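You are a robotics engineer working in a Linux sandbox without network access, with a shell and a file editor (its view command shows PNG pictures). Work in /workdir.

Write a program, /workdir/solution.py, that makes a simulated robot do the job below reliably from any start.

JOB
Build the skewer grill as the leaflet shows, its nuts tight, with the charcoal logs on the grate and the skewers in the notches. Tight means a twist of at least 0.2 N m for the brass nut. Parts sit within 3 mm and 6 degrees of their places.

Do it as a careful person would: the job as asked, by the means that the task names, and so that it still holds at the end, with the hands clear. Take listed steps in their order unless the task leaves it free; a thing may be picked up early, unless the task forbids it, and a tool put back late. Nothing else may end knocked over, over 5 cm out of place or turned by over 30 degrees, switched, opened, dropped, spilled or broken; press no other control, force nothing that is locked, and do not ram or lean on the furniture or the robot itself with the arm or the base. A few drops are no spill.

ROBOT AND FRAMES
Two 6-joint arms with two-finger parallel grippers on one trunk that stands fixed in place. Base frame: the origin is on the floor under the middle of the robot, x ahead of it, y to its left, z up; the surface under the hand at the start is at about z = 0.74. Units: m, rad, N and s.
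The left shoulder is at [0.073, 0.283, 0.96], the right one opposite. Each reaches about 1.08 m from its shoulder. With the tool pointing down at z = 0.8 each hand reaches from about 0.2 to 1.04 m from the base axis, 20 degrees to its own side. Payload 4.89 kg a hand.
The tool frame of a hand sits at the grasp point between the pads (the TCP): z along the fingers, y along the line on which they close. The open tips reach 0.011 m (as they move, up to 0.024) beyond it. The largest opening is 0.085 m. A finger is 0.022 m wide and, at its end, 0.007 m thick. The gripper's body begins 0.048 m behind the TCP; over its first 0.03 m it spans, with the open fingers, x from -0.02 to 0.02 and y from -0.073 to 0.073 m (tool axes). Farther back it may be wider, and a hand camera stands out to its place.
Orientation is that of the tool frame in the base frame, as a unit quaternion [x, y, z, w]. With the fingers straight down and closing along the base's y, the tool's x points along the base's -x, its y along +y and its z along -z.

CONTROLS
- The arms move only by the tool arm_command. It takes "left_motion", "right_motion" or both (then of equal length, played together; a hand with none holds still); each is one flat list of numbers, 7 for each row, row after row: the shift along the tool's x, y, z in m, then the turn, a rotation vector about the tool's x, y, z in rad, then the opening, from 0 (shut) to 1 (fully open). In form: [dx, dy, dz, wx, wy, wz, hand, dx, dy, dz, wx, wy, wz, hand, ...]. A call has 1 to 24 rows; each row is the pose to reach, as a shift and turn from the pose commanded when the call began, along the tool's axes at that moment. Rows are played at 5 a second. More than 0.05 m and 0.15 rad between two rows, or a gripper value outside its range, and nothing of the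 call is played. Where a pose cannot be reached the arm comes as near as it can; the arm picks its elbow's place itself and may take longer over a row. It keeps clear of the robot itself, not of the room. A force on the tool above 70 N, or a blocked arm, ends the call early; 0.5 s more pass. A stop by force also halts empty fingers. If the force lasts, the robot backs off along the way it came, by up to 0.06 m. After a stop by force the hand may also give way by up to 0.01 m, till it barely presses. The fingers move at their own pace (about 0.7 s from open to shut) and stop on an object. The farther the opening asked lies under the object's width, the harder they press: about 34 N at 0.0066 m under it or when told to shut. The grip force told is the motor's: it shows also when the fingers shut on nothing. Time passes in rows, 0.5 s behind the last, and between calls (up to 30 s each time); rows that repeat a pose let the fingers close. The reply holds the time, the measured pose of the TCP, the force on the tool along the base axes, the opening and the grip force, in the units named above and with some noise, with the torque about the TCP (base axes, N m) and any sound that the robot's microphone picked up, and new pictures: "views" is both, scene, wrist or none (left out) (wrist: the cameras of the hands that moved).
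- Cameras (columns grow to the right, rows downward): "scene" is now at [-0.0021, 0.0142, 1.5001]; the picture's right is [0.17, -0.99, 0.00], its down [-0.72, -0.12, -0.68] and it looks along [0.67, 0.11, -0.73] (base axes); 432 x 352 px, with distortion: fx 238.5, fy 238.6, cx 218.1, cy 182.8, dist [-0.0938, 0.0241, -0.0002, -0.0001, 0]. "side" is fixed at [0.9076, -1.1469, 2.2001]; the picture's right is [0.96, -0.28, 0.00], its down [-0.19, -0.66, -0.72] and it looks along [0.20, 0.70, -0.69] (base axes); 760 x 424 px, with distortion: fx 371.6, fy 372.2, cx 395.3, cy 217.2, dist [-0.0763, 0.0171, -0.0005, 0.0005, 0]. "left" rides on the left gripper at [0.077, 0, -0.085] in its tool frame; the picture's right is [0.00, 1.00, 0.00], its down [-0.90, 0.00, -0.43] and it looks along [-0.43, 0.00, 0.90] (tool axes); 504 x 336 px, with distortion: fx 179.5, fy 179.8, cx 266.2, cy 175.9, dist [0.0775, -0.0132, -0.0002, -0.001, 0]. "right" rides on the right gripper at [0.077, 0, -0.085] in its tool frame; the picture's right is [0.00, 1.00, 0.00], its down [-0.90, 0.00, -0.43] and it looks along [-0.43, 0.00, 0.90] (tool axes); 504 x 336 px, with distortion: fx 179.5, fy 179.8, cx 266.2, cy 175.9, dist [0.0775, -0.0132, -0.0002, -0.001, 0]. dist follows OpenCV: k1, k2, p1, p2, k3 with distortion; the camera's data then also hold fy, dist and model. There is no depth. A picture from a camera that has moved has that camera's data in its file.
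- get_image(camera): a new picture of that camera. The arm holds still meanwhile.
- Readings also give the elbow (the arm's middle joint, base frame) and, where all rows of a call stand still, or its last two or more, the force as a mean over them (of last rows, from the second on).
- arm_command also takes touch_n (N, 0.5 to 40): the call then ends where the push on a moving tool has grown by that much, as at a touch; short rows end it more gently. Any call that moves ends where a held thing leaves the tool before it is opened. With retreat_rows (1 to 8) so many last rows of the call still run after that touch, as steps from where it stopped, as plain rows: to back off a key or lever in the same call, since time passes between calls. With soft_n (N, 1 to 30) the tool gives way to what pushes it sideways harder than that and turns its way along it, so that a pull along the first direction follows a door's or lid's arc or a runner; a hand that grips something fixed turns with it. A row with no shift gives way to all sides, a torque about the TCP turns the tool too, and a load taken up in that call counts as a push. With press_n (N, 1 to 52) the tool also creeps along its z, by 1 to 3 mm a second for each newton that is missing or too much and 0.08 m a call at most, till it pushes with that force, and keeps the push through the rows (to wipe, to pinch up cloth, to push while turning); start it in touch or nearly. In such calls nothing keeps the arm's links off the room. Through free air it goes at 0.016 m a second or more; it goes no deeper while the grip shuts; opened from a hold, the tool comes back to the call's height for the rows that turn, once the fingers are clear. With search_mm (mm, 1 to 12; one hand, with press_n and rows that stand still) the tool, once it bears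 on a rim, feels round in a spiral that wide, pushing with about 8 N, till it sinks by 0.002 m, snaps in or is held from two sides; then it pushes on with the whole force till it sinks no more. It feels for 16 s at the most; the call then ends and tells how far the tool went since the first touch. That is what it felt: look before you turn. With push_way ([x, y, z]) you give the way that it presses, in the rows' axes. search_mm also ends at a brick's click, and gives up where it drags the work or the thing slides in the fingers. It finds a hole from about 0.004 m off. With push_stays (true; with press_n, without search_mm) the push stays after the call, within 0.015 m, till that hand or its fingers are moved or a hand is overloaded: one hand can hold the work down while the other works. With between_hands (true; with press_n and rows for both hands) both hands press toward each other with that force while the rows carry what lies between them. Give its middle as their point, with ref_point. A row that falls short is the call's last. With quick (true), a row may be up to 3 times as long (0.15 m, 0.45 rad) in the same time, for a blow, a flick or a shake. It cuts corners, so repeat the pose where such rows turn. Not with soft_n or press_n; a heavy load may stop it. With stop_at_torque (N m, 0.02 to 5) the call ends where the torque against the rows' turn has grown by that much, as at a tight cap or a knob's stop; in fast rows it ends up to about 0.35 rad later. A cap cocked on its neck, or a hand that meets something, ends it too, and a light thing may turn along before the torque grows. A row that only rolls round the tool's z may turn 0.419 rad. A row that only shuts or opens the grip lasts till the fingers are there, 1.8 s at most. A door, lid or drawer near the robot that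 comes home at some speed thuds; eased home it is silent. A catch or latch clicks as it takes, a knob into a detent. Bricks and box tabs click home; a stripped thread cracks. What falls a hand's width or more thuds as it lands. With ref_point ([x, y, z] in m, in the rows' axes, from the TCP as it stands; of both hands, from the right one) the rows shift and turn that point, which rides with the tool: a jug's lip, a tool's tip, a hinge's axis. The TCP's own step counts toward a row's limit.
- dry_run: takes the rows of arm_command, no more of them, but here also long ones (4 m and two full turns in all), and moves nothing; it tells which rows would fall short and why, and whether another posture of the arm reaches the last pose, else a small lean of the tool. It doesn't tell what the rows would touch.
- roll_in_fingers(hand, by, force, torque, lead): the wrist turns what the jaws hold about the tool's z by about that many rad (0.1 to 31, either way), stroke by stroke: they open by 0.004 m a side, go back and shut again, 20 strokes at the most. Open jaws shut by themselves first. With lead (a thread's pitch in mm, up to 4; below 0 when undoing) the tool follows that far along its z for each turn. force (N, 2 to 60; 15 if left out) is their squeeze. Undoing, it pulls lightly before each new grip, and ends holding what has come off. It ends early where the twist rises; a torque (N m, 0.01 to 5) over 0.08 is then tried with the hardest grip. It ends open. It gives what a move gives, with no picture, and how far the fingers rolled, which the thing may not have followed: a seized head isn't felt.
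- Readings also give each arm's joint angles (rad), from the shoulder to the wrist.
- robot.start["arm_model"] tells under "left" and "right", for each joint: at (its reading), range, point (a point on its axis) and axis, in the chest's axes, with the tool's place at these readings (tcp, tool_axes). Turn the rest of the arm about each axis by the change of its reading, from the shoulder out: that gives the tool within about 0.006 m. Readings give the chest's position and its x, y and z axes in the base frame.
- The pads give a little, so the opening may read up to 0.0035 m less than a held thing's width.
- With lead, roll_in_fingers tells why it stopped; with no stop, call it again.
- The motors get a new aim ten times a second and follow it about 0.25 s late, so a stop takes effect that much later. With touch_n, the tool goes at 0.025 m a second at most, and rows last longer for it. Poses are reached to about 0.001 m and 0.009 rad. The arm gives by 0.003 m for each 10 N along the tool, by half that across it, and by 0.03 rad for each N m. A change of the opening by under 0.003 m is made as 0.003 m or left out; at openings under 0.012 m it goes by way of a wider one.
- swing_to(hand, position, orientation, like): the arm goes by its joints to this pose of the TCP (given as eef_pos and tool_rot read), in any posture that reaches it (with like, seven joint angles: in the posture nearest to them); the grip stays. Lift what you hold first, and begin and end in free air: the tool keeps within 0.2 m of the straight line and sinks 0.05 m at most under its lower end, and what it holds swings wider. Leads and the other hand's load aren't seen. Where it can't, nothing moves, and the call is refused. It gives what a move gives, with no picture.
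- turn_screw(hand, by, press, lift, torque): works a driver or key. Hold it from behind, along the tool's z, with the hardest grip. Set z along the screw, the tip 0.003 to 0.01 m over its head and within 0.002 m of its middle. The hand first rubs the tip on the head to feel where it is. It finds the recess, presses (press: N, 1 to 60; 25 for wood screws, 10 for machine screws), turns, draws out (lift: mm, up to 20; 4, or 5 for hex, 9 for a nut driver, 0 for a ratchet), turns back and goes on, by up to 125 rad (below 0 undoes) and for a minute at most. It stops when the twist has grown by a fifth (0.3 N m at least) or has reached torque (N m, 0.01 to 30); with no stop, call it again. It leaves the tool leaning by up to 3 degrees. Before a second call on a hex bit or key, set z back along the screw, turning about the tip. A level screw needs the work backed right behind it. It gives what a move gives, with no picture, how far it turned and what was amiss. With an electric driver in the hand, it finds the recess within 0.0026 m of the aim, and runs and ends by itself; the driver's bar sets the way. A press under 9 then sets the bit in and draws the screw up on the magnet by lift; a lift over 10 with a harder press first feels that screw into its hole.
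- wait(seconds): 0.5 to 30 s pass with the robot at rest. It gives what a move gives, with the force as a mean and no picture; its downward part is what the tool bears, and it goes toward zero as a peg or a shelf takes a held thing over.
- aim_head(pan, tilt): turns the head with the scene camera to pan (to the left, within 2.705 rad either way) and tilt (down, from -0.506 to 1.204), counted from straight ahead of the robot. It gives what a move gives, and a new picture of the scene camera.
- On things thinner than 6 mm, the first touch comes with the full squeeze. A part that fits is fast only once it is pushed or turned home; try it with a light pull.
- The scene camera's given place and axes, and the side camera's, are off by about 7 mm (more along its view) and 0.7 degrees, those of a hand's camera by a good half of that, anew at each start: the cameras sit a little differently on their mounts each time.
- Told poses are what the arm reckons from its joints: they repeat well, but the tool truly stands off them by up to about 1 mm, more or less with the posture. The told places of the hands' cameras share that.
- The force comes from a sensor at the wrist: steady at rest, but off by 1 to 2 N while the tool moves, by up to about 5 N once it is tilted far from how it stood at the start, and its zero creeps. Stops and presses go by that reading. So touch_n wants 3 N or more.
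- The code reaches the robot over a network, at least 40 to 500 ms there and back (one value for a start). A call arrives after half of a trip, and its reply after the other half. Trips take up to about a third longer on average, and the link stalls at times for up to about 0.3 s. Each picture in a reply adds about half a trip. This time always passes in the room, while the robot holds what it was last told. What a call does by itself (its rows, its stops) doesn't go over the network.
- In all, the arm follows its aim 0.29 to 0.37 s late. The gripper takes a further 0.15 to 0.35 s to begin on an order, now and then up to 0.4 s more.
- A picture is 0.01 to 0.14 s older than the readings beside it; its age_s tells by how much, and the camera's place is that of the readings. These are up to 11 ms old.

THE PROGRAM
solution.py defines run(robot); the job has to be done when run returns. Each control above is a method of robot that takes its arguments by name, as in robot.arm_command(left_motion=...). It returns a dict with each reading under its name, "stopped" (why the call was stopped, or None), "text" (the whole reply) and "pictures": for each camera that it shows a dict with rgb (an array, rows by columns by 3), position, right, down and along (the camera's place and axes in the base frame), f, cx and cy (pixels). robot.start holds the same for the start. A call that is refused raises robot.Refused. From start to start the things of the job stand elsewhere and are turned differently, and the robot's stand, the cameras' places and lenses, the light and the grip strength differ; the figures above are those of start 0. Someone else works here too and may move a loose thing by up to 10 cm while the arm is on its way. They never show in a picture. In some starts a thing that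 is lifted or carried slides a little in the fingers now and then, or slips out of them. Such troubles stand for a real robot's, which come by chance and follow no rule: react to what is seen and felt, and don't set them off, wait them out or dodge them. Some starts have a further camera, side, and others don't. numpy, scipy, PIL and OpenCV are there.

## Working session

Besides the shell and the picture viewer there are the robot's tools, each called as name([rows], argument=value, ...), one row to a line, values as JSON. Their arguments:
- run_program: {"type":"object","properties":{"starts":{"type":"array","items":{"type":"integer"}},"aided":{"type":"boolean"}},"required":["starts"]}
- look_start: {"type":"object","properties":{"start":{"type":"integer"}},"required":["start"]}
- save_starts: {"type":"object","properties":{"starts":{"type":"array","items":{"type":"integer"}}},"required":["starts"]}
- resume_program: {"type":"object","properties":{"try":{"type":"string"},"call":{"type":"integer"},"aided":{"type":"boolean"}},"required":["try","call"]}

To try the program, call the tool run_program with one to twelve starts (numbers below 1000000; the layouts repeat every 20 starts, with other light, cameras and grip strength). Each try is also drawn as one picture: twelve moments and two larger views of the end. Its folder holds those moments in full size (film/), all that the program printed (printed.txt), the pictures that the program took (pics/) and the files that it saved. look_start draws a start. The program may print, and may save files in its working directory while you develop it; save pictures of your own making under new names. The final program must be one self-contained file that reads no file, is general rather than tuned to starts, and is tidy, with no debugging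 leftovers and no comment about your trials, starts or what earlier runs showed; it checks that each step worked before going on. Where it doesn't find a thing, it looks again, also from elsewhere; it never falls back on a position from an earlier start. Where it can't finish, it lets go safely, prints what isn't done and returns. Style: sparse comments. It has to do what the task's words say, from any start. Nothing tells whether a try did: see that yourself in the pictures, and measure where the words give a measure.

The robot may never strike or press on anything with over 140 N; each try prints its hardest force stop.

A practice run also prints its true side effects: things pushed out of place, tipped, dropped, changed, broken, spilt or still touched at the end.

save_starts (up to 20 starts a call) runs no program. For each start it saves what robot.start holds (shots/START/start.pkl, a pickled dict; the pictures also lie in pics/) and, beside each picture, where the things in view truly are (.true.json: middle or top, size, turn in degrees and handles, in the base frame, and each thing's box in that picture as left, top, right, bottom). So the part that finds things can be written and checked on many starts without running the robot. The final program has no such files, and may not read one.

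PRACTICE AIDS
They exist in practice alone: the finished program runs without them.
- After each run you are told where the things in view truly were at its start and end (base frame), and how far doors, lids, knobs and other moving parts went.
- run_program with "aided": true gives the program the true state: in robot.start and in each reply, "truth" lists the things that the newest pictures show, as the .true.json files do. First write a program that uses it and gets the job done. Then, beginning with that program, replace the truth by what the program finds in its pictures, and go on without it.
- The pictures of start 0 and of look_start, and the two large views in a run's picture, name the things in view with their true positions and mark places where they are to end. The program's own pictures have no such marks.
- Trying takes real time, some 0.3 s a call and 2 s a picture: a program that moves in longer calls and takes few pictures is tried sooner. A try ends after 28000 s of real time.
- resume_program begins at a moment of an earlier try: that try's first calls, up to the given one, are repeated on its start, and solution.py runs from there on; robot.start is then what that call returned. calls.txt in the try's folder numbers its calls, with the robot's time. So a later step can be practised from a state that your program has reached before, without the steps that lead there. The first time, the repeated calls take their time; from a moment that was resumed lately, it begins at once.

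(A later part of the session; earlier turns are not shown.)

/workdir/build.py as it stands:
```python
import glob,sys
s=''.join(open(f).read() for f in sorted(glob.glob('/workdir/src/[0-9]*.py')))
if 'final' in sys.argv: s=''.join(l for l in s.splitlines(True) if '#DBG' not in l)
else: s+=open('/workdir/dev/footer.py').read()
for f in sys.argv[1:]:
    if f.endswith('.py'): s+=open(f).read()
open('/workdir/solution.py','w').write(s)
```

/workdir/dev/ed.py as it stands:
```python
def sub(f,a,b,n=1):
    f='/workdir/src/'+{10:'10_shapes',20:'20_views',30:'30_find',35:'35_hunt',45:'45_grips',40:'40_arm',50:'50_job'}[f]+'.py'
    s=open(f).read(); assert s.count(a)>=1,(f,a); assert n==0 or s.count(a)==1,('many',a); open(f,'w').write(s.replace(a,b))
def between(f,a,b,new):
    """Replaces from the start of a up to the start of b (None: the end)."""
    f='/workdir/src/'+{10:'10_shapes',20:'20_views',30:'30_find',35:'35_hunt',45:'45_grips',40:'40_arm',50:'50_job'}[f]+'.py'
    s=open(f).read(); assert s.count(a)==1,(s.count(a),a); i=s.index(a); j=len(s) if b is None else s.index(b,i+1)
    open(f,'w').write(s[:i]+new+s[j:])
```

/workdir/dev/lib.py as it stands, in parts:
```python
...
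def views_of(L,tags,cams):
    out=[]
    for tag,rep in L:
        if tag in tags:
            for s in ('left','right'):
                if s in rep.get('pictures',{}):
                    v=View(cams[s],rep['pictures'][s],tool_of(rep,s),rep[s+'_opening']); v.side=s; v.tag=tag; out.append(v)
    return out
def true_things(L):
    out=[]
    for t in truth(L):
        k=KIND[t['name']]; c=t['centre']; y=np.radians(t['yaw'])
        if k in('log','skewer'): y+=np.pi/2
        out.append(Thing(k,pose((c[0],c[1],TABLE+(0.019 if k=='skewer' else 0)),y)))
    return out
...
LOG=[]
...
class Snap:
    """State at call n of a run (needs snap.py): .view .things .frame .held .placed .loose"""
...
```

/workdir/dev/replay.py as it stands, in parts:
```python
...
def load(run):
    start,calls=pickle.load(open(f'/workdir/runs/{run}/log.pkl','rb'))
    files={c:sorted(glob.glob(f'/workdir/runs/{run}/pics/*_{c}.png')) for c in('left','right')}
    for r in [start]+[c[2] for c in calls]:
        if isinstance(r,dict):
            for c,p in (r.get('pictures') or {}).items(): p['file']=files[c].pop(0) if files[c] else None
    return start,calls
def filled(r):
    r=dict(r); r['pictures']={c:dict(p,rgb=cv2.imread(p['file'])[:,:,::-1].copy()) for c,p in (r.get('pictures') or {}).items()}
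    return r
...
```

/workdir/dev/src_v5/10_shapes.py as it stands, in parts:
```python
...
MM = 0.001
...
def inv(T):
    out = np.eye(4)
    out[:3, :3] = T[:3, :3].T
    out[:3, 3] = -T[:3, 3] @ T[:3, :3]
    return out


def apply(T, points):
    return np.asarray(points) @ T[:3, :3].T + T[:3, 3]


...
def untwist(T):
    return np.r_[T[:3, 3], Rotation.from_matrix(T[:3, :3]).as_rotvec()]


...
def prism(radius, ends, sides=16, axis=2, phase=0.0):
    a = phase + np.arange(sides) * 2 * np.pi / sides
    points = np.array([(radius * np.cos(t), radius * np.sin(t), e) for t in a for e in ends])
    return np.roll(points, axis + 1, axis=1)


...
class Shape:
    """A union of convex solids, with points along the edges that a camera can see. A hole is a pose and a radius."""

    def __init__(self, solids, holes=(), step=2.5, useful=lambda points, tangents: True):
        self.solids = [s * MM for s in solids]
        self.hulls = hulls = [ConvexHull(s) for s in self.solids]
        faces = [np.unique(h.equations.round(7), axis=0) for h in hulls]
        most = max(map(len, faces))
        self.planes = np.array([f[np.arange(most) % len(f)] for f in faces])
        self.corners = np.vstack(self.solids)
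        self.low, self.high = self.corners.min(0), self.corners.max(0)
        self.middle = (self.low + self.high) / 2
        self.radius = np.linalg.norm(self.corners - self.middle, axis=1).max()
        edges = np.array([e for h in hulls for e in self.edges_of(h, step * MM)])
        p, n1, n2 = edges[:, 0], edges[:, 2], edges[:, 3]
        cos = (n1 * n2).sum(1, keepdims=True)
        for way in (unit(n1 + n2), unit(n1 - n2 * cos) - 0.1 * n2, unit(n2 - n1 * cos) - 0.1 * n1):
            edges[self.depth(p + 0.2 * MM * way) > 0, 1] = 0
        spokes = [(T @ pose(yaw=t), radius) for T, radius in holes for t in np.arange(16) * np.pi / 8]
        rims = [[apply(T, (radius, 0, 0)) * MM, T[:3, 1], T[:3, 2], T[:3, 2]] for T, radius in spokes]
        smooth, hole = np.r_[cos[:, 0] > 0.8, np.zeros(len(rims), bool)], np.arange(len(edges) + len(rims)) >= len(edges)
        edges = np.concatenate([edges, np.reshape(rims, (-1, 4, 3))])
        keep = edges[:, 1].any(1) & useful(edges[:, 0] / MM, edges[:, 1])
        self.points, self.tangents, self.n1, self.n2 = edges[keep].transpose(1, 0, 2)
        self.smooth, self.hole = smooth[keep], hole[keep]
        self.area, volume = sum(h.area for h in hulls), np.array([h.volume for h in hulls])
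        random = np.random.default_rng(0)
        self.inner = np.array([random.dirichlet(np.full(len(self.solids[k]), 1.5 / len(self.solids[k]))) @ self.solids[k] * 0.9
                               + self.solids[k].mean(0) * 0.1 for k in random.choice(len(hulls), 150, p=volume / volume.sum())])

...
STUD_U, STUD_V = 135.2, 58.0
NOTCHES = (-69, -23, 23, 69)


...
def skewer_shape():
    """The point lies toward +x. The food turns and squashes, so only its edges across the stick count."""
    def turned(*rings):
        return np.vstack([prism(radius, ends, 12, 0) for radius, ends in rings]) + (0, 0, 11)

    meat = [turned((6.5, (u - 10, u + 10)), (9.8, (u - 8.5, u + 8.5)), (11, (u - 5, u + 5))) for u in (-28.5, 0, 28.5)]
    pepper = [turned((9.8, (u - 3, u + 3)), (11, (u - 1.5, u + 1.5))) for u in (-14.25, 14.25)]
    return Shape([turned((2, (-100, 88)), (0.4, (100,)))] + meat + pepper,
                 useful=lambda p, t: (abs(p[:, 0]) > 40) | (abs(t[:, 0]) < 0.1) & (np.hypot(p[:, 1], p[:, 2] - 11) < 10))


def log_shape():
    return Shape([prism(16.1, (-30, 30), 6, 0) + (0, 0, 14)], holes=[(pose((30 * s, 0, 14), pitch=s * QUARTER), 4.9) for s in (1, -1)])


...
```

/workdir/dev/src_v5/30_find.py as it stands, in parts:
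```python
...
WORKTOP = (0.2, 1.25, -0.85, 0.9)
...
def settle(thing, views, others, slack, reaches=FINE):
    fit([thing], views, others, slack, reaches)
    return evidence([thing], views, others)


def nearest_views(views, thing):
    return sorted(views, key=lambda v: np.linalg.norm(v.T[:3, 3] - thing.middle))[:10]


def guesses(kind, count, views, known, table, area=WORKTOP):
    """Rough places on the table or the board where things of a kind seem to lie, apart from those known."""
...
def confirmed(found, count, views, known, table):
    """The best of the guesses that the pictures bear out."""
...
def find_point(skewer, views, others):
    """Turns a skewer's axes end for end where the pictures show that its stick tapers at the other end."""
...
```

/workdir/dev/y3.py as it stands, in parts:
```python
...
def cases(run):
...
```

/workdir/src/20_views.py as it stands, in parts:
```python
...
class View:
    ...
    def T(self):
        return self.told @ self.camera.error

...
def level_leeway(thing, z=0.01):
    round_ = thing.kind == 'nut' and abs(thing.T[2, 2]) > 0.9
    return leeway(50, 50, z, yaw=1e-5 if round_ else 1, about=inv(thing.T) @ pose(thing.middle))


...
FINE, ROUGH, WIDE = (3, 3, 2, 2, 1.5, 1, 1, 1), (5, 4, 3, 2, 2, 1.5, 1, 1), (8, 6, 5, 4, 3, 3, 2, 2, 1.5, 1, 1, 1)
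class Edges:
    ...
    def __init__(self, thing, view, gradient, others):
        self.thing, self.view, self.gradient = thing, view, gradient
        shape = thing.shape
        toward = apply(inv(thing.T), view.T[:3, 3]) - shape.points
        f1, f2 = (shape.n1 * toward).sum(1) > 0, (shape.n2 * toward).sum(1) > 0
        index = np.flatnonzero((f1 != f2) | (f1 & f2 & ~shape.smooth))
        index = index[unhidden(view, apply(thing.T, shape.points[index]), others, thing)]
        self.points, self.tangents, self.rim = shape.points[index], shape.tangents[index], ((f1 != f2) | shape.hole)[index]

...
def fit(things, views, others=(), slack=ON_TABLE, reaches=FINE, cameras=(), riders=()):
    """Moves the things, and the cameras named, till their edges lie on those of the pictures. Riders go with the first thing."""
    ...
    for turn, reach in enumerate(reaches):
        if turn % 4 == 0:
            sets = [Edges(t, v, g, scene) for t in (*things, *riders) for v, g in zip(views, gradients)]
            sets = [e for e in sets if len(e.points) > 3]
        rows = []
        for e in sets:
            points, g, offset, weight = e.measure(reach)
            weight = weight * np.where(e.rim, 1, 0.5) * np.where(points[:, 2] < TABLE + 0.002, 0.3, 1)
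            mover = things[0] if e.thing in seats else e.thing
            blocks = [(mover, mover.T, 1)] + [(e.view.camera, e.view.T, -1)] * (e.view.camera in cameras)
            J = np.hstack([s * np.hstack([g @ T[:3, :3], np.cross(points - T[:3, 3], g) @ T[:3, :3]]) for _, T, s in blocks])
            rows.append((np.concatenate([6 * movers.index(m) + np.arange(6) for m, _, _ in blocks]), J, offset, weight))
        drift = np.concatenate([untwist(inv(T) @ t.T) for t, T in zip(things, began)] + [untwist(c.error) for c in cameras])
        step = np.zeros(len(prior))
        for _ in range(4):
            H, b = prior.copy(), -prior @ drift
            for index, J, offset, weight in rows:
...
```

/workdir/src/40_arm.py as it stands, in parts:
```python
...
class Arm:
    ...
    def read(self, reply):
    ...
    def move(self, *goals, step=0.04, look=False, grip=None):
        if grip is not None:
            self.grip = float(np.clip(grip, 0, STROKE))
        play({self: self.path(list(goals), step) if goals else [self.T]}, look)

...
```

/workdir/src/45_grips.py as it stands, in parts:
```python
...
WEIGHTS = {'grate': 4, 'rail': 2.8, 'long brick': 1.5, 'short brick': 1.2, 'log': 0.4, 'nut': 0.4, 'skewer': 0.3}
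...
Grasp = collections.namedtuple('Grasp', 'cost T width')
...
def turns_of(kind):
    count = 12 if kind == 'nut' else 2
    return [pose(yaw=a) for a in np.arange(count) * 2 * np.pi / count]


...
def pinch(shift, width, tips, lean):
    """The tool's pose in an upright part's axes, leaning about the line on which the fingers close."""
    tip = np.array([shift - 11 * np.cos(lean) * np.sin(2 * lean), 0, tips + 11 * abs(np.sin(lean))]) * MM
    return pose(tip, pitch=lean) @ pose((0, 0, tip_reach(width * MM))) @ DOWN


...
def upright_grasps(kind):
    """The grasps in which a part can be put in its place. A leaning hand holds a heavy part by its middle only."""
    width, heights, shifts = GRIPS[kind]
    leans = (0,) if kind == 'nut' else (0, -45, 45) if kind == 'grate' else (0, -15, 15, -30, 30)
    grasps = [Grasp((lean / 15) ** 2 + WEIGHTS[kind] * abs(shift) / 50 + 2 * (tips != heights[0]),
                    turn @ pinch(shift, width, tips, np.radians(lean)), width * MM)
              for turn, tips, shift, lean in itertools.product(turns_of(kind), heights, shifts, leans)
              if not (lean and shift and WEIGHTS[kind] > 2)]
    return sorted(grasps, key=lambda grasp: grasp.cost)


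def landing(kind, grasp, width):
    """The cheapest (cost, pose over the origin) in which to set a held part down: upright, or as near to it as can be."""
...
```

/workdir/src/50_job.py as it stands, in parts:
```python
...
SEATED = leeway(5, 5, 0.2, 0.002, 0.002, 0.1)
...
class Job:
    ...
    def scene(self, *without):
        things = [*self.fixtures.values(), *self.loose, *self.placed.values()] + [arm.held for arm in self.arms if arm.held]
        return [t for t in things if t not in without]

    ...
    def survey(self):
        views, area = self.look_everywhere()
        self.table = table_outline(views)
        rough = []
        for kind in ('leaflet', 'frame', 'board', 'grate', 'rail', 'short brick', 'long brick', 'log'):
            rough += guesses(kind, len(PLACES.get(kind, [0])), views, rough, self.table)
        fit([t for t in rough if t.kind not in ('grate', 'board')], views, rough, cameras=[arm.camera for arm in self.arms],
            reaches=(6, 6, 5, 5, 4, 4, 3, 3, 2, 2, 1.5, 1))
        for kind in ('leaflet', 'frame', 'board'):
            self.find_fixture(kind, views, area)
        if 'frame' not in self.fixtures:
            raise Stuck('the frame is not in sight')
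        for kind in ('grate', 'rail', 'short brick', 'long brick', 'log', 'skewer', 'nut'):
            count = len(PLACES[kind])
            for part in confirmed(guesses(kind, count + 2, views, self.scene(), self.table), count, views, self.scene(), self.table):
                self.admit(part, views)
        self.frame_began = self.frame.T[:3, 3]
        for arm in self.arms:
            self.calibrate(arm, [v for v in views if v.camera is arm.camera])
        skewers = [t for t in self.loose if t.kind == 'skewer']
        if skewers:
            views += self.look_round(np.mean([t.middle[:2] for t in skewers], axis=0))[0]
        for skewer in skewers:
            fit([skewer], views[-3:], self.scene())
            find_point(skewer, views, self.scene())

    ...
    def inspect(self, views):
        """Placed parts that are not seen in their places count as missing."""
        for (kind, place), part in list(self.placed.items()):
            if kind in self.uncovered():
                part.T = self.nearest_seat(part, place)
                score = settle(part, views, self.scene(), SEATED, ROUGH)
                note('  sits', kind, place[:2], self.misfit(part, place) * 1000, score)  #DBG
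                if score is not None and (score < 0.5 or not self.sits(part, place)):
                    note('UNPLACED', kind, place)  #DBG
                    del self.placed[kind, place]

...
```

```bash
cd /workdir/dev && export OMP_NUM_THREADS=1 OPENBLAS_NUM_THREADS=1 && python3 - <<'E'
from ed import *
sub(10,"step=2.5, useful=lambda points, tangents: True):","step=2.5, vague=0):")
sub(10,'''        keep = edges[:, 1].any(1) & useful(edges[:, 0] / MM, edges[:, 1])
''','''        keep = edges[:, 1].any(1)
''')
sub(10,'''        self.smooth, self.hole = smooth[keep], hole[keep]
''','''        self.smooth, self.hole, self.crisp = smooth[keep], hole[keep], abs(self.points[:, 0]) >= vague * MM
''')
sub(10,'''    """A union of convex solids, with points along the edges that a camera can see. A hole is a pose and a radius."""
''','''    """A union of convex solids, with points along its edges. A hole is a pose and a radius; edges with |x| < vague aren't trusted."""
''')
between(10,'''    """The point lies toward +x.''','def log_shape','''    """The point lies toward +x. The food is irregular, so only the stick tells where a skewer is."""
    def turned(*rings):
        return np.vstack([prism(radius, ends, 12, 0) for radius, ends in rings]) + (0, 0, 11)

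    meat = [turned((7, (u - 10, u + 10)), (11, (u - 7, u + 7))) for u in (-28.5, 0, 28.5)]
    pepper = [turned((11, (u - 3, u + 3))) for u in (-14.25, 14.25)]
    return Shape([turned((2, (-100, 88)), (0.4, (100,)))] + meat + pepper, vague=42)


''')
sub(20,"index = np.flatnonzero((f1 != f2) | (f1 & f2 & ~shape.smooth))","index = np.flatnonzero(shape.crisp & ((f1 != f2) | f1 & f2 & ~shape.smooth))")
E
cat u8.py; cat w5.py; cat data.py
```

```text
from lib import *
import types
def make(n,fresh=False):
    L=log(n); st=L[0][1]
    if 'arm_model' not in st: st=dict(RP.filled(RP.load('008_start0')[0]),**{k:v for k,v in st.items() if k!='pictures'}); st['pictures']=L[0][1]['pictures']
    job=Job(types.SimpleNamespace(start=st,Refused=KeyError))
    f=f'/workdir/dev/state{n}.pkl'
    if fresh or not os.path.exists(f):
        cams={a.side:a.camera for a in job.arms}
        V=views_of(L,['survey'],cams)
        job.look_everywhere=lambda:(V,WORKTOP); job.calibrate=lambda *a:None
        job.survey()
        pickle.dump(([(t.kind,t.T) for t in job.fixtures.values()],[(t.kind,t.T) for t in job.loose],job.table),open(f,'wb'))
    fx,lo,job.table=pickle.load(open(f,'rb'))
    job.fixtures={k:Thing(k,T) for k,T in fx}; job.loose=[Thing(*t) for t in lo]
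    return job,L
if __name__=='__main__':
  for n in map(int,sys.argv[2:]):
    t0=time.time(); job,L=make(n,sys.argv[1]=='fresh'); out=[]
    T=true_things(L)
    err=max((min(np.linalg.norm(w.T[:2,3]-t.T[:2,3])*1000 for w in job.scene() if w.kind==t.kind),t.kind) for t in T)
    out.append(f'{job.fixtures["board"].T[:2,3]} n={len(job.loose)} err {err[0]:.1f} {err[1]} t={time.time()-t0:.0f}'); t0=time.time(); out.append('pts '+' '.join('%.2f/%.2f(%d,%d)'%a[1:5] for a in LOG if a[0]=='    point')+' dirs '+' '.join('%.0f'%np.degrees(yaw_of(t.T)) for t in job.loose if t.kind=='skewer')+' true '+' '.join('%.0f'%np.degrees(yaw_of(t.T)) for t in T if t.kind=='skewer')); LOG.clear()
    def take(part,t):
        job.loose.remove(part); t.arm.held=part; job.active=t.arm
    def put(arm,place,seat):
        p=arm.held; p.T=job.frame.T@seat; job.placed[p.kind,place]=p; arm.held=None
    def lay(arm,goal):
        p=arm.held; p.T=goal; job.loose.append(p); arm.held=None
    job.take,job.put,job.lay_down,job.search=take,put,lay,lambda *a:None
    job.frame_began=job.frame.T[:3,3]
    def trav(*a,**k): raise KeyError
    job.travel=trav
    while job.pull_needed() is not None:
        p=job.pull_needed()
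        try: job.draw_frame_near(p)
        except KeyError: job.frame.T=job.frame.T@pose(p); out.append(f'PULL {p*1000}')
    for _ in range(26):
        k=job.next_kind()
        if not k: break
        try: job.fetch(k)
        except Stuck as e: out.append('STUCK '+str(e)); break
    for a in LOG:
        if a[0]=='shift': out.append(f'SHIFT {a[1]} {a[2][:2].round()}->{a[6][:2].round()} {a[10]}')
        elif a[0]=='choose' and (a[4]>3 or a[7] or a[9] or abs(a[13])>0.01): out.append(f'{a[1][:4]}:{a[4]:.1f}{a[5][0]}/{a[7]}/{a[9]:.1f}/{a[11]:.0f}/{a[13]:.2f}'.replace('/0.00','').replace('/-0.00',''))
    print(n,' '.join(out),f'plan {time.time()-t0:.0f}s',flush=True)
from lib import *
import re,random
def triples(run):
    out=[]
    for l in open(f'/workdir/runs/{run}/notes.txt'):
        if re.match(r'\d+ +sits',l):
            n=int(l.split()[0])
            if n not in out: out.append(n)
    return out
def pics_before(run,n):
    calls=RP.load(run)[1]; ns=[k for k in range(n-8,n+1) if isinstance(calls[k-1][2],dict) and calls[k-1][2].get('pictures')]
    return ns[-3:]
def err(a,b):
    pa,pb=apply(a.T,a.shape.corners),apply(b.T,b.shape.corners)
    return max(-b.shape.depth(apply(inv(b.T),pa)).min(),0)*1000
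if __name__=='__main__':
  rnd=random.Random(int(sys.argv[1]))
  for run in sys.argv[2:]:
    for n in triples(run):
        ns=pics_before(run,n)
        j=job_at(run,n,'after'); V=views_at(run,ns,[a.camera for a in j.arms]); c=np.mean([v.tool[:2,3] for v in V],0)
        allowed=lambda xy:(abs(xy-c)<0.22).all(-1)&within(j.table,xy,0.005)
        near=[t for t in j.loose+[p for p in j.placed.values() if p.kind in j.uncovered()] if (abs(t.middle[:2]-c)<0.2).all()]
        out=[]
        for t in rnd.sample(near,min(2,len(near))):
            t0=time.time(); LOG.clear(); p=hunt(t.kind,V,j.scene(t),j.table,allowed); top=LOG[0] if LOG else [0]*11
            out.append('%s%s %s (%.2f %.2f %.2f) d%.0f'%(t.kind,'' if t in j.loose else '*','NONE' if p is None else '%.1f'%err(p,t),*top[-3:],np.linalg.norm(t.middle[:2]-c)*1000))
        k=rnd.choice(list(PLACES)); LOG.clear(); p=hunt(k,V,j.scene(),j.table,allowed); top=LOG[0] if LOG else [0]*11
        out.append('no %s %s (%.2f %.2f %.2f)'%(k,'ok' if p is None else 'PHANTOM '+str(p.middle*1000),*top[-3:]))
        print(run[4:],n,' | '.join(out),flush=True)
import pickle,glob,numpy as np
def log(n):
    return pickle.load(open(glob.glob(f'/workdir/runs/00[56]_start{n}/log.pkl')[0],'rb'))
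KIND={'skewer grill frame':'frame','long firebrick':'long brick','short firebrick':'short brick','fire grate':'grate','charcoal log':'log','notched rail':'rail','chicken skewer':'skewer'}
def truth(L):
    out=[]
    for _,r in L:
        for t in r.get('truth',[]):
            if not any(t['name']==o['name'] and np.linalg.norm(np.subtract(t['centre'],o['centre']))<0.004 for o in out): out.append(t)
    return out
```

```bash
cd /workdir/dev && export OMP_NUM_THREADS=1 OPENBLAS_NUM_THREADS=1 && cat > y5.py <<'E'
from u8 import *
for n in map(int,sys.argv[1:]):
    L=log(n); st=L[0][1]
    if 'arm_model' not in st: st=dict(RP.filled(RP.load('008_start0')[0]),**{k:v for k,v in st.items() if k!='pictures'}); st['pictures']=L[0][1]['pictures']
    job=Job(types.SimpleNamespace(start=st,Refused=KeyError)); cams={a.side:a.camera for a in job.arms}
    V=views_of(L,['survey'],cams); job.look_everywhere=lambda:(V,WORKTOP); job.calibrate=lambda *a:None; job.look_round=lambda s:([],None)
    _fit=fit
    LOG.clear(); 
    try: job.survey()
    except Exception as e: print(e)
    sk=[t for t in job.loose if t.kind=='skewer']; T=[t for t in true_things(L) if t.kind=='skewer']
    conf=[a for a in LOG if a[0]=='    confirmed' and a[1] and a[1][0][0]=='skewer']
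    print(n,len(job.loose),len(sk),[c[-1] for c in conf[0][1]] if conf else None)
    sk=confirmed(guesses('skewer',6,V,job.scene(*sk),job.table),4,V,job.scene(*sk),job.table)
    for s in sk: find_point(s,V,job.scene())
    out=[]
    for t in T:
        s=min(sk,key=lambda s:np.linalg.norm(s.T[:2,3]-t.T[:2,3])); fit([s],nearest_views(V,s),job.scene(*[q for q in job.loose if q.kind=='skewer'])); d=apply(inv(s.T),t.T[:3,3])*1000; out.append('%.1f,%.1f'%tuple(-d[:2]))
    print('     ',' '.join(out),flush=True)
E
(python3 y5.py 0 1 2 3 4 5 6 7 8 9 > a.txt 2>&1 &) ; python3 y5.py 10 11 12 13 14 15 16 17 18 19 > b.txt 2>&1; sleep 5; cat a.txt b.txt | cut -c1-150
```

```text
0 20 4 [0.85, 0.82, 0.85, 0.74, 0.38]
      1.4,-0.2 -5.6,-0.5 1.5,-0.4
1 20 4 [0.78, 0.83, 0.76, 0.82]
      0.6,0.8 0.8,1.0 -1.1,-0.0
2 20 4 [0.73, 0.75, 0.65, 0.77]
      0.8,0.5 -0.1,0.3 0.6,0.6
3 20 4 [0.6, 0.67, 0.87, 0.85]
      10.1,-0.9 9.6,0.2 -0.3,-1.0 -0.5,-0.9
4 20 4 [0.87, 0.82, 0.82, 0.92, 0.4]
      0.3,-0.5 0.2,-0.5 -0.1,0.5
5 20 4 [0.8, 0.76, 0.8, 0.73, 0.35]
      -0.7,0.1 -1.1,-1.1 -1.4,-0.9
6 20 4 [0.62, 0.7, 0.72, 0.61, 0.34]
      1.3,-0.1 1.9,-0.1 2.7,-0.6
7 19 3 [0.5, 0.82, 0.84, 0.53]
      15.2,-0.9 -0.1,-0.1 -0.4,-1.0
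8 20 4 [0.89, 0.88, 0.91, 0.88]
      -0.1,-0.0 0.7,-0.1 0.6,0.2
9 20 4 [0.66, 0.75, 0.69, 0.69, 0.35, 0.34]
      0.7,-0.7 1.0,-1.4 8.1,-0.1
10 20 4 [0.57, 0.55, 0.54, 0.58]
      6.4,-4.0 -3.2,1.1 0.1,0.6
11 20 4 [0.71, 0.81, 0.85, 0.74, 0.35]
      0.7,-0.5 7.9,-0.6 -0.3,0.6
12 20 4 [0.89, 0.95, 0.93, 0.83]
      0.2,-0.2 0.5,-0.5 0.0,-0.5
13 20 4 [0.75, 0.75, 0.75, 0.73, 0.36]
      0.4,1.7 -0.1,1.6 1.2,0.2
14 20 4 [0.81, 0.8, 0.84, 0.81, 0.34, 0.37]
      -0.3,-0.6 -0.9,-0.7 0.3,-1.1
15 20 4 [0.7, 0.71, 0.51, 0.5, 0.6, 0.5]
      -2.3,-51.3 -0.6,-0.7 -4.9,1.3
16 20 4 [0.76, 0.84, 0.79, 0.72, 0.34]
      0.1,0.6 -1.0,1.2 -2.3,1.6
17 19 3 [0.59, 0.48, 0.52, 0.83, 0.38]
      -8.3,51.2 -10.4,0.6 0.9,-0.5
18 20 4 [0.85, 0.87, 0.9, 0.76, 0.32]
      0.2,1.4 1.1,-0.2 1.6,0.5
19 20 4 [0.82, 0.75, 0.63, 0.85]
      1.5,0.5 1.8,0.4 -10.0,-0.6
```

```bash
cd /workdir/dev && export OMP_NUM_THREADS=1 OPENBLAS_NUM_THREADS=1 && cp src_v5/10_shapes.py ../src/10_shapes.py && python3 - <<'E'
from ed import *
sub(20,"index = np.flatnonzero(shape.crisp & ((f1 != f2) | f1 & f2 & ~shape.smooth))","index = np.flatnonzero((f1 != f2) | (f1 & f2 & ~shape.smooth))")
sub(20,'''            mover = things[0] if''','''            if e.thing.kind == 'skewer' and reaches[0] <= FINE[0]:
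                weight = weight * (abs(e.points[:, 0]) > FOOD * MM)
            mover = things[0] if''')
sub(10,"(abs(p[:, 0]) > 40)","(abs(p[:, 0]) > FOOD)")
sub(10,"NOTCHES = (-69, -23, 23, 69)","NOTCHES = (-69, -23, 23, 69)\nFOOD = 40")
sub(10,"The food turns and squashes, so only its edges across the stick count.","The food is uneven: only its edges across the stick count, and only in rough fits.")
sub(50,'''                score = settle(part, views, self.scene(), SEATED, ROUGH)
''','''                fit([part], views, self.scene(), SEATED, ROUGH)
                score = settle(part, views, self.scene(), SEATED)
''')
E
cat > y6.py <<'E'
from y3 import *
for run in sys.argv[1:]:
    print(run); cs=cases(run)
    for i in range(0,len(cs),3):
        k,s,t,T=cs[i]; s0=Snap(run,[n for n in range(1,600) if n in Snap._c[run][1] and Snap._c[run][1][n] is s.st][0],'before')
        t0=min([q for q in s0.loose if q.kind=='skewer'],key=lambda q:np.linalg.norm(q.middle-t.middle)); cur=t0.T; row='start %4.1f: '%(untwist(inv(T)@cur)[0]*1000)
        for k,s,t,T in cs[i:i+3]:
            t.T=cur; sc=settle(t,[s.view],s.things,level_leeway(t)); cur=t.T
            row+='eye %4.0f %3.0f: '%tuple(apply(inv(T),s.view.T[:3,3])[::2]*1000)+'%4.1f %4.1f e %.2f | '%(*untwist(inv(T)@t.T)[:2]*1000,sc)
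        print('  ',row)
E
(python3 y5.py 0 3 7 9 10 11 15 17 19 > a.txt 2>&1 &); python3 y6.py 021_start11 018_start109 018_start104 018_start103 018_start110 018_start100 018_start106; sleep 60; cat a.txt
```

```text
021_start11
   start -1.9: eye  -80 240: -1.9  0.4 e 0.81 | eye  -77 150: -1.8  0.0 e 0.78 | eye  -76 117: -1.9  0.0 e 0.72 | 
   start -1.4: eye  -76 240: -1.5 -0.4 e 0.81 | eye  -77 151: -1.8  0.1 e 0.80 | eye  -76 117: -1.7 -0.0 e 0.78 | 
   start -0.8: eye  -77 242: -1.5 -0.4 e 0.80 | eye  -77 150: -1.3 -0.2 e 0.83 | eye  -76 117: -1.7 -0.0 e 0.78 | 
   start -0.4: eye  -78 242: -0.9 -0.3 e 0.80 | eye  -76 151: -0.8 -0.5 e 0.81 | eye  -76 117: -1.4  0.0 e 0.72 | 
018_start109
   start -2.1: eye -159 242: -2.2 -0.2 e 0.86 | eye -160 152: -2.0  0.0 e 0.83 | eye -159 120: -1.0  0.2 e 0.94 | 
   start -0.6: eye -159 242: -1.5 -0.8 e 0.80 | eye -157 153: -0.5 -0.5 e 0.75 | eye -157 120: -0.1 -0.0 e 0.94 | 
   start -0.9: eye -158 243: -1.5 -0.9 e 0.77 | eye -159 153: -1.0 -0.0 e 0.77 | eye -157 121: -0.2  0.1 e 0.94 | 
   start -0.4: eye -158 243: -0.7 -1.2 e 0.75 | eye -157 153: -0.2  0.1 e 0.81 | eye -157 120: -0.0  0.1 e 0.91 | 
018_start104
   start -0.5: eye   -1 240: -0.2 -0.6 e 0.88 | eye   -0 150:  0.8  0.1 e 0.61 | eye   -1 118:  3.2  0.3 e 0.56 | 
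   start -0.8: eye   -2 239: -0.6 -1.1 e 0.69 | eye    1 150:  0.5 -0.5 e 0.66 | eye    0 119:  1.0 -0.1 e 0.69 | 
   start -0.3: eye    1 240:  0.2 -1.9 e 0.82 | eye    1 150:  1.4 -1.1 e 0.67 | eye    1 119:  4.1 -0.4 e 0.60 | 
   start -0.4: eye    1 241:  0.5 -1.6 e 0.85 | eye    1 150:  1.0 -1.0 e 0.70 | eye    0 118:  1.0 -0.7 e 0.71 | 
018_start103
   start -0.3: eye    3 241: -0.1 -0.8 e 0.75 | eye    3 151: -0.5 -0.4 e 0.70 | eye    4 120:  0.0 -0.1 e 0.71 | 
   start  0.6: eye    4 241:  0.2 -0.7 e 0.78 | eye    4 152: -1.2  0.6 e 0.72 | eye    3 120:  1.2 -0.0 e 0.64 | 
   start -0.0: eye    3 240: -0.9 -0.9 e 0.68 | eye    3 152: -0.5 -0.0 e 0.81 | eye    3 120:  0.4 -0.3 e 0.68 | 
   start -1.1: eye -159 241:  0.0 -0.1 e 0.90 | eye -159 152: -0.9 -0.6 e 0.80 | eye -156 119: -0.1  0.1 e 0.92 | 
018_start110
   start  1.2: eye    9 228:  0.6  0.1 e 0.86 | eye    8 138:  1.9 -0.3 e 0.69 | eye    9 107:  1.8 -0.2 e 0.66 | 
   start  1.2: eye   10 229:  0.6 -0.6 e 0.88 | eye    9 138:  1.5 -0.7 e 0.66 | eye    7 106:  1.6  0.2 e 0.64 | 
   start -2.1: eye -154 228: -2.9  0.0 e 0.77 | eye -153 138: -1.3  0.1 e 0.83 | eye -150 106: -0.5  0.1 e 0.79 | 
   start -3.7: eye -157 228: -3.3  0.7 e 0.82 | eye -154 138: -3.5  0.4 e 0.81 | eye -153 107: -3.4  0.2 e 0.80 | 
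018_start100
   start -3.2: eye -159 238: -3.5 -0.1 e 0.80 | eye -161 148: -3.3  0.3 e 0.84 | eye -159 116: -2.8  0.1 e 0.88 | 
   start -2.1: eye -160 238: -2.1  0.2 e 0.89 | eye -159 148: -1.4  0.2 e 0.73 | eye -157 116: -1.5  0.3 e 0.78 | 
   start -3.2: eye -160 238: -3.6  0.0 e 0.85 | eye -162 147: -2.8 -0.0 e 0.80 | eye -158 116: -2.5 -0.0 e 0.78 | 
   start -0.5: eye -157 240: -1.5  1.0 e 0.89 | eye -157 147: -0.4  0.8 e 0.81 | eye -156 116: -0.1  0.2 e 0.88 | 
018_start106
   start -4.0: eye -164 236: -3.6  0.3 e 0.82 | eye -162 143: -3.8  0.4 e 0.78 | eye -160 112: -3.1 -0.1 e 0.82 | 
   start -4.4: eye -165 234: -3.4  0.4 e 0.84 | eye -162 145: -4.2  0.4 e 0.79 | eye -162 112: -4.0 -0.0 e 0.83 | 
   start -3.5: eye -162 231: -4.4 -0.1 e 0.76 | eye -161 143: -3.7  0.2 e 0.79 | eye -159 110: -3.2  0.1 e 0.75 | 
   start -3.8: eye -162 232: -3.8 -0.0 e 0.82 | eye -161 141: -3.6  0.1 e 0.85 | eye -159 111: -3.2  0.2 e 0.82 | 
0 20 4 [0.81, 0.79, 0.8, 0.81, 0.4, 0.32]
      1.4,-0.2 1.6,-0.9 1.5,-0.4
3 20 4 [0.74, 0.75, 0.76, 0.82]
      -0.4,-0.8 -0.7,-0.1 -0.3,-1.0 -0.4,-0.8
```

```bash
cd /workdir/dev && export OMP_NUM_THREADS=1 OPENBLAS_NUM_THREADS=1 && cat a.txt; python3 - <<'E'
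from ed import *
sub(20,"weight = weight * (abs(e.points[:, 0]) > FOOD * MM)","weight = weight * (abs(e.points[:, 0]) > FOOD * MM) * (e.points[:, 0] < TAPER * MM)")
sub(10,"FOOD = 40","FOOD, TAPER = 40, 88")
sub(10,"(2, (-100, 88))","(2, (-100, TAPER))")
sub(10,"The point lies toward +x. The food is uneven: only its edges across the stick count, and only in rough fits.","The point lies toward +x. Of the uneven food only the edges across the stick count; fine fits go by the shaft and its blunt end.")
sub(50,"            fit([skewer], views[-3:], self.scene())\n","            fit([skewer], views[-3:], self.scene(), reaches=ROUGH)\n")
between(45,"    grasps = [Grasp((lean / 15)","    return sorted(grasps, key=lambda grasp: grasp.cost)\n\n\ndef landing",'''    grasps = [Grasp((lean / 15) ** 2 + WEIGHTS[kind] * abs(shift) / 50 + 2 * (tips != heights[0]) + 3 * (kind == 'skewer' and turn[0, 0] < 0),
                    turn @ pinch(shift, width, tips, np.radians(lean)), width * MM)
              for turn, tips, shift, lean in itertools.product(turns_of(kind), heights, shifts, leans)
              if not (lean and shift and WEIGHTS[kind] > 2)]
''')
sub(45,'''    """The grasps in which a part can be put in its place. A leaning hand holds a heavy part by its middle only."""''','''    """The grasps in which a part can be put in its place.

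    A leaning hand holds a heavy part by its middle only. A skewer is best held with its blunt end under the camera.
    """''')
E
python3 y6.py 021_start11 018_start104 018_start103 018_start110 018_start106
```

```text
0 20 4 [0.81, 0.79, 0.8, 0.81, 0.4, 0.32]
      1.4,-0.2 1.6,-0.9 1.5,-0.4
3 20 4 [0.74, 0.75, 0.76, 0.82]
      -0.4,-0.8 -0.7,-0.1 -0.3,-1.0 -0.4,-0.8
021_start11
   start -1.9: eye  -80 240: -1.8  0.4 e 0.82 | eye  -77 150: -1.8  0.3 e 0.76 | eye  -76 117: -1.9 -0.0 e 0.73 | 
   start -1.4: eye  -76 240: -1.5 -0.4 e 0.81 | eye  -77 151: -1.9  0.1 e 0.78 | eye  -76 117: -1.7 -0.0 e 0.78 | 
   start -0.8: eye  -77 242: -1.5 -0.4 e 0.79 | eye  -77 150: -1.4 -0.1 e 0.83 | eye  -76 117: -1.7 -0.0 e 0.78 | 
   start -0.4: eye  -78 242: -1.0 -0.3 e 0.79 | eye  -76 151: -0.8 -0.4 e 0.80 | eye  -76 117: -1.4  0.0 e 0.72 | 
018_start104
   start -0.5: eye   -1 240: -0.5 -0.4 e 0.79 | eye   -0 150: -0.5  0.1 e 0.81 | eye   -1 118: -0.5  0.4 e 0.70 | 
   start -0.8: eye   -2 239: -0.8 -1.1 e 0.65 | eye    1 150: -0.8 -0.5 e 0.80 | eye    0 119: -0.8 -0.1 e 0.72 | 
   start -0.3: eye    1 240: -0.3 -1.9 e 0.72 | eye    1 150: -0.3 -1.1 e 0.80 | eye    1 119: -0.3 -0.4 e 0.81 | 
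   start -0.4: eye    1 241: -0.4 -1.6 e 0.73 | eye    1 150: -0.4 -0.4 e 0.73 | eye    0 118: -0.4 -0.7 e 0.79 | 
018_start103
   start -0.3: eye    3 241: -0.3 -0.8 e 0.71 | eye    3 151: -0.3 -0.6 e 0.70 | eye    4 120: -0.3 -0.8 e 0.76 | 
   start  0.6: eye    4 241:  0.6 -0.6 e 0.84 | eye    4 152:  0.6  0.2 e 0.73 | eye    3 120:  0.6  0.0 e 0.78 | 
   start -0.0: eye    3 240: -0.1 -0.9 e 0.83 | eye    3 152: -0.1 -0.3 e 0.76 | eye    3 120: -0.1 -0.4 e 0.73 | 
   start -1.1: eye -159 241: -1.7 -0.1 e 0.82 | eye -159 152: -0.9 -0.6 e 0.80 | eye -156 119: -0.1  0.1 e 0.92 | 
018_start110
   start  1.2: eye    9 228:  1.3  0.1 e 0.84 | eye    8 138:  1.3 -0.4 e 0.76 | eye    9 107:  1.3 -0.3 e 0.69 | 
   start  1.2: eye   10 229:  1.2 -0.6 e 0.87 | eye    9 138:  1.2 -0.7 e 0.67 | eye    7 106:  1.2  0.1 e 0.62 | 
   start -2.1: eye -154 228: -3.1  0.0 e 0.78 | eye -153 138: -1.2  0.1 e 0.85 | eye -150 106: -0.5  0.2 e 0.80 | 
   start -3.7: eye -157 228: -3.7  0.7 e 0.80 | eye -154 138: -3.6  0.4 e 0.82 | eye -153 107: -3.4  0.2 e 0.80 | 
018_start106
   start -4.0: eye -164 236: -3.8  0.3 e 0.82 | eye -162 143: -3.8  0.4 e 0.78 | eye -160 112: -3.1 -0.1 e 0.82 | 
   start -4.4: eye -165 234: -3.8  0.4 e 0.83 | eye -162 145: -4.2  0.4 e 0.79 | eye -162 112: -4.0 -0.0 e 0.83 | 
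   start -3.5: eye -162 231: -4.6 -0.2 e 0.75 | eye -161 143: -3.7  0.2 e 0.79 | eye -159 110: -3.2  0.1 e 0.75 | 
   start -3.8: eye -162 232: -3.9 -0.0 e 0.81 | eye -161 141: -3.6  0.1 e 0.85 | eye -159 111: -3.2  0.2 e 0.82 | 
```

```bash
cd /workdir && cat > dev/exp_twist.py <<'E'

_screw = Job.screw
PLAN = [(0.1, 1), (0.26, 1), (0.32, 1), (0.26, -1)]
def _screw2(self, arm):
    global TIGHT
    TIGHT, way = PLAN[sum(k == 'nut' for k, _ in self.placed)]
    _screw(self, arm)
    wide, out = arm.opening, []
    for limit in (0.1, 0.15, 0.2, 0.24, 0.28, 0.32, 0.38):
        arm.move(grip=0); T0 = arm.T
        r = self.robot.arm_command(**{arm.side + '_motion': [x for k in range(24) for x in (0, 0, 0, 0, 0, way * 0.008 * (k + 1), 0)]}, stop_at_torque=limit); arm.read(r)
        out.append('%.2f:%.0f%s(%.2f)' % (limit, untwist(inv(T0) @ arm.T)[5] * 1000, '' if r['stopped'] else '-', r[arm.side + '_ft_torque'][2]))
        arm.move(grip=wide)
        if way < 0 and not r['stopped']: break
    print('twist', TIGHT, way, ' '.join(out))
Job.screw = _screw2
E
python3 dev/mkresume.py 018_start100 213 dev/exp_twist.py
```

```text
(no output)
```

resume_program(try="018_start100", call=213)

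```text
start 100: the program ran to its end; ended at 1693 s after 220 calls; force stops 0; side effects: none; picture: runs/022_start100/film.png
truly, at the start (base frame, m): skewer grill frame middle [0.811, 0.079, 0.793], turned 90.0 degrees; long firebrick middle [0.542, 0.346, 0.77], turned 80.0 degrees; long firebrick middle [0.602, 0.462, 0.77], turned 91.0 degrees; long firebrick middle [0.664, 0.363, 0.77], turned 67.0 degrees; long firebrick middle [0.828, 0.353, 0.77], turned -136.0 degrees; short firebrick middle [0.543, 0.581, 0.77], turned 92.0 degrees; short firebrick middle [0.786, 0.584, 0.77], turned 78.0 degrees; fire grate middle [0.689, -0.155, 0.749], turned -3.0 degrees; charcoal log middle [0.696, 0.473, 0.754], turned 90.0 degrees; charcoal log middle [0.753, 0.471, 0.754], turned -32.0 degrees; charcoal log middle [0.934, 0.337, 0.754], turned -35.0 degrees; notched rail middle [0.516, 0.091, 0.751], turned -88.0 degrees; notched rail middle [0.565, 0.084, 0.751], turned -89.0 degrees; chicken skewer middle [0.734, -0.244, 0.759], turned -93.0 degrees; chicken skewer middle [0.731, -0.295, 0.759], turned -92.0 degrees; chicken skewer middle [0.728, -0.346, 0.759], turned -95.0 degrees
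truly, at the end (base frame, m): skewer grill frame middle [0.811, 0.079, 0.793], turned 90.0 degrees; long firebrick middle [0.753, 0.141, 0.799], turned 89.0 degrees; long firebrick middle [0.752, 0.015, 0.799], turned 89.0 degrees; long firebrick middle [0.869, 0.142, 0.799], turned 90.0 degrees; long firebrick middle [0.868, 0.015, 0.799], turned -90.0 degrees; short firebrick middle [0.81, -0.056, 0.799], turned 0.0 degrees; short firebrick middle [0.811, 0.213, 0.799], turned 0.0 degrees; fire grate middle [0.81, 0.078, 0.778], turned -90.0 degrees; charcoal log middle [0.811, 0.078, 0.801], turned -154.0 degrees; charcoal log middle [0.811, 0.149, 0.801], turned -95.0 degrees; charcoal log middle [0.811, 0.008, 0.801], turned 95.0 degrees; notched rail middle [0.753, 0.078, 0.84], turned -90.0 degrees; notched rail middle [0.869, 0.079, 0.84], turned -90.0 degrees; chicken skewer middle [0.811, 0.101, 0.842], turned -90.0 degrees; chicken skewer middle [0.811, 0.055, 0.842], turned -90.0 degrees; chicken skewer middle [0.81, 0.148, 0.842], turned -90.0 degrees
twist 0.1 1 0.10:2(-0.09) 0.15:10(-0.16) 0.20:42(0.02) 0.24:67(-0.12) 0.28:139(-0.15) 0.32:18(0.02) 0.38:34(-0.14)
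twist 0.26 1 0.10:4(-0.14) 0.15:6(-0.10) 0.20:8(-0.08) 0.24:13(-0.09) 0.28:13(-0.05) 0.32:86(-0.05) 0.38:56(-0.14)
twist 0.32 1 0.10:0(-0.03) 0.15:4(0.00) 0.20:6(0.00) 0.24:12(-0.15) 0.28:2(-0.02) 0.32:12(-0.12) 0.38:28(-0.02)
twist 0.26 -1 0.10:-4(0.12) 0.15:-6(0.11) 0.20:-4(0.13) 0.24:-12(0.13) 0.28:-6(0.12) 0.32:-12(0.07) 0.38:-186-(-0.07)
The grill is built.
```

```bash
cd /workdir && grep "TROUBLE\|UNPLACED\|shift\|TEXT\|REFUSED\|slide\|shut\|sits sk\|twist\| in " runs/022_start100/notes.txt | cut -c1-150; sed -i 's/^PLAN = .*/PLAN = [(0.26, 1), (0.26, -1), (0.26, 1), (0.26, -1)]\nSTEPS = 2/; s/for limit in (0.1, 0.15, 0.2, 0.24, 0.28, 0.32, 0.38)/for limit in (0.15, 0.18, 0.2, 0.2, 0.2, 0.22, 0.22, 0.24, 0.24)/; s/if way < 0 and not r\[.stopped.\]: break/pass/' dev/exp_twist.py && python3 dev/mkresume.py 011_start11 221 dev/exp_twist.py
```

```text
5   shut 24.5 [0.3 -0.3 0.2] [0.4 -0.4 0.4 2.4 -1.5 -6.8]
13   in row 5 (left hand): TOUCH [0.3 0.1 5.0 -1.3 -2.2 -0.0] [-0.4 0.0 1.0]
16   screw the twist at the wrist rose to the torque asked for 37.7 860 [0.1 -0.2 -0.4] 36
44   shut 24.8 [0.2 0.0 -0.2] [0.6 -0.0 -0.5 -1.3 2.5 6.2]
49   in row 5 (left hand): TOUCH [-0.4 -0.5 5.9 -0.6 0.0 0.0] [-0.2 -0.7 0.8]
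52   screw the twist at the wrist rose to the torque asked for 37.8 863 [-0.3 0.3 0.0] 37.3
80   shut 24.8 [0.0 0.5 0.2] [0.5 -0.0 -0.1 2.3 7.9 -0.2]
88   in row 5 (left hand): TOUCH [-0.3 -0.2 5.8 -6.9 4.5 -0.0] [0.1 -0.5 0.8]
91   screw the twist at the wrist rose to the torque asked for 37.9 862 [-0.4 -0.5 0.1] 36.4
120   shut 24.5 [-0.6 0.3 -0.1] [0.7 0.3 -0.6 -5.7 -1.8 3.2]
127   in row 5 (right hand): TOUCH [1.4 -0.2 6.1 -7.6 -1.3 0.0] [0.6 2.9 0.8]
130   screw the twist at the wrist rose to the torque asked for 37.9 863 [-0.5 -0.1 -0.5] 36.4
163   shut 22 [-0.8 0.5 -0.4] [1.1 -0.6 -0.0 -1.9 2.1 3.6]
171   in None [0.3 0.4 0.1 -0.0 -8.0 -1.4] [-1.4 0.4 -0.8]
178   shut 21.6 [-1.1 0.3 -0.4] [0.7 -0.0 0.5 8.0 -0.1 4.9]
186   in None [0.7 0.3 1.1 0.0 -12.0 -3.3] [-0.8 0.6 1.1]
193   shut 21.6 [-1.0 0.4 -0.6] [-0.0 -0.0 0.1 -3.9 2.1 -0.3]
201   in None [-0.3 0.6 0.7 0.0 3.9 -6.2] [-0.9 0.2 -1.1]
208   shut 22 [-2.1 -0.2 0.1] [0.1 0.3 -0.3 -3.2 5.0 -2.1]
213   in None [0.0 0.1 -0.1 -0.0 0.1 2.9] [-2.2 0.3 -0.5]
219   sits skewer (-69, 0) [0.1 0.1 0.3 0.0 0.9 -2.5] 0.838
219   sits skewer (-23, 0) [0.3 0.2 0.4 0.0 -0.3 -1.4] 0.851
219   sits skewer (23, 0) [-0.1 0.2 0.2 -0.0 0.8 -2.2] 0.887
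219   sits skewer (69, 0) [-0.6 0.8 0.1 -0.0 0.7 3.4] 0.88
```

resume_program(try="011_start11", call=221)

```text
start 11: the program ran to its end; ended at 1423 s after 69 calls; force stops 0; side effects: none; picture: runs/023_start11/film.png
truly, at the start (base frame, m): skewer grill frame middle [0.729, -0.007, 0.793], turned -95.0 degrees; long firebrick middle [0.544, 0.232, 0.77], turned -96.0 degrees; long firebrick middle [0.513, 0.377, 0.77], turned 102.0 degrees; long firebrick middle [0.646, 0.178, 0.77], turned 7.0 degrees; long firebrick middle [0.756, 0.247, 0.77], turned -33.0 degrees; short firebrick middle [1.007, 0.274, 0.77], turned 166.0 degrees; short firebrick middle [0.581, 0.418, 0.77], turned -120.0 degrees; fire grate middle [0.787, -0.214, 0.749], turned -2.0 degrees; charcoal log middle [0.685, 0.366, 0.754], turned 126.0 degrees; charcoal log middle [0.863, 0.289, 0.754], turned -31.0 degrees; charcoal log middle [0.82, 0.388, 0.754], turned -50.0 degrees; notched rail middle [0.547, -0.035, 0.751], turned -89.0 degrees; notched rail middle [0.609, -0.011, 0.751], turned -90.0 degrees; chicken skewer middle [0.753, -0.332, 0.759], turned -86.0 degrees; chicken skewer middle [0.757, -0.383, 0.759], turned -84.0 degrees; chicken skewer middle [0.761, -0.434, 0.759], turned -87.0 degrees
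truly, at the end (base frame, m): skewer grill frame middle [0.729, -0.007, 0.793], turned -95.0 degrees; long firebrick middle [0.782, -0.076, 0.799], turned -95.0 degrees; long firebrick middle [0.791, 0.051, 0.799], turned 85.0 degrees; long firebrick middle [0.677, 0.061, 0.799], turned 85.0 degrees; long firebrick middle [0.666, -0.066, 0.799], turned -95.0 degrees; short firebrick middle [0.718, -0.142, 0.799], turned 176.0 degrees; short firebrick middle [0.74, 0.127, 0.799], turned 175.0 degrees; fire grate middle [0.729, -0.007, 0.778], turned 85.0 degrees; charcoal log middle [0.723, -0.078, 0.801], turned 84.0 degrees; charcoal log middle [0.729, -0.007, 0.801], turned -85.0 degrees; charcoal log middle [0.735, 0.063, 0.801], turned -93.0 degrees; notched rail middle [0.672, -0.003, 0.84], turned -95.0 degrees; notched rail middle [0.787, -0.012, 0.84], turned -95.0 degrees; chicken skewer middle [0.753, -0.332, 0.759], turned -86.0 degrees; chicken skewer middle [0.757, -0.383, 0.759], turned -84.0 degrees; chicken skewer middle [0.761, -0.434, 0.759], turned -87.0 degrees
twist 0.26 1 0.15:4(-0.07) 0.18:6(-0.08) 0.20:8(-0.06) 0.20:10(-0.05) 0.20:4(-0.07) 0.22:10(-0.05) 0.22:6(-0.05) 0.24:8(-0.03) 0.24:182-(0.11)
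Not in place: 3 x nut, 4 x skewer.
```

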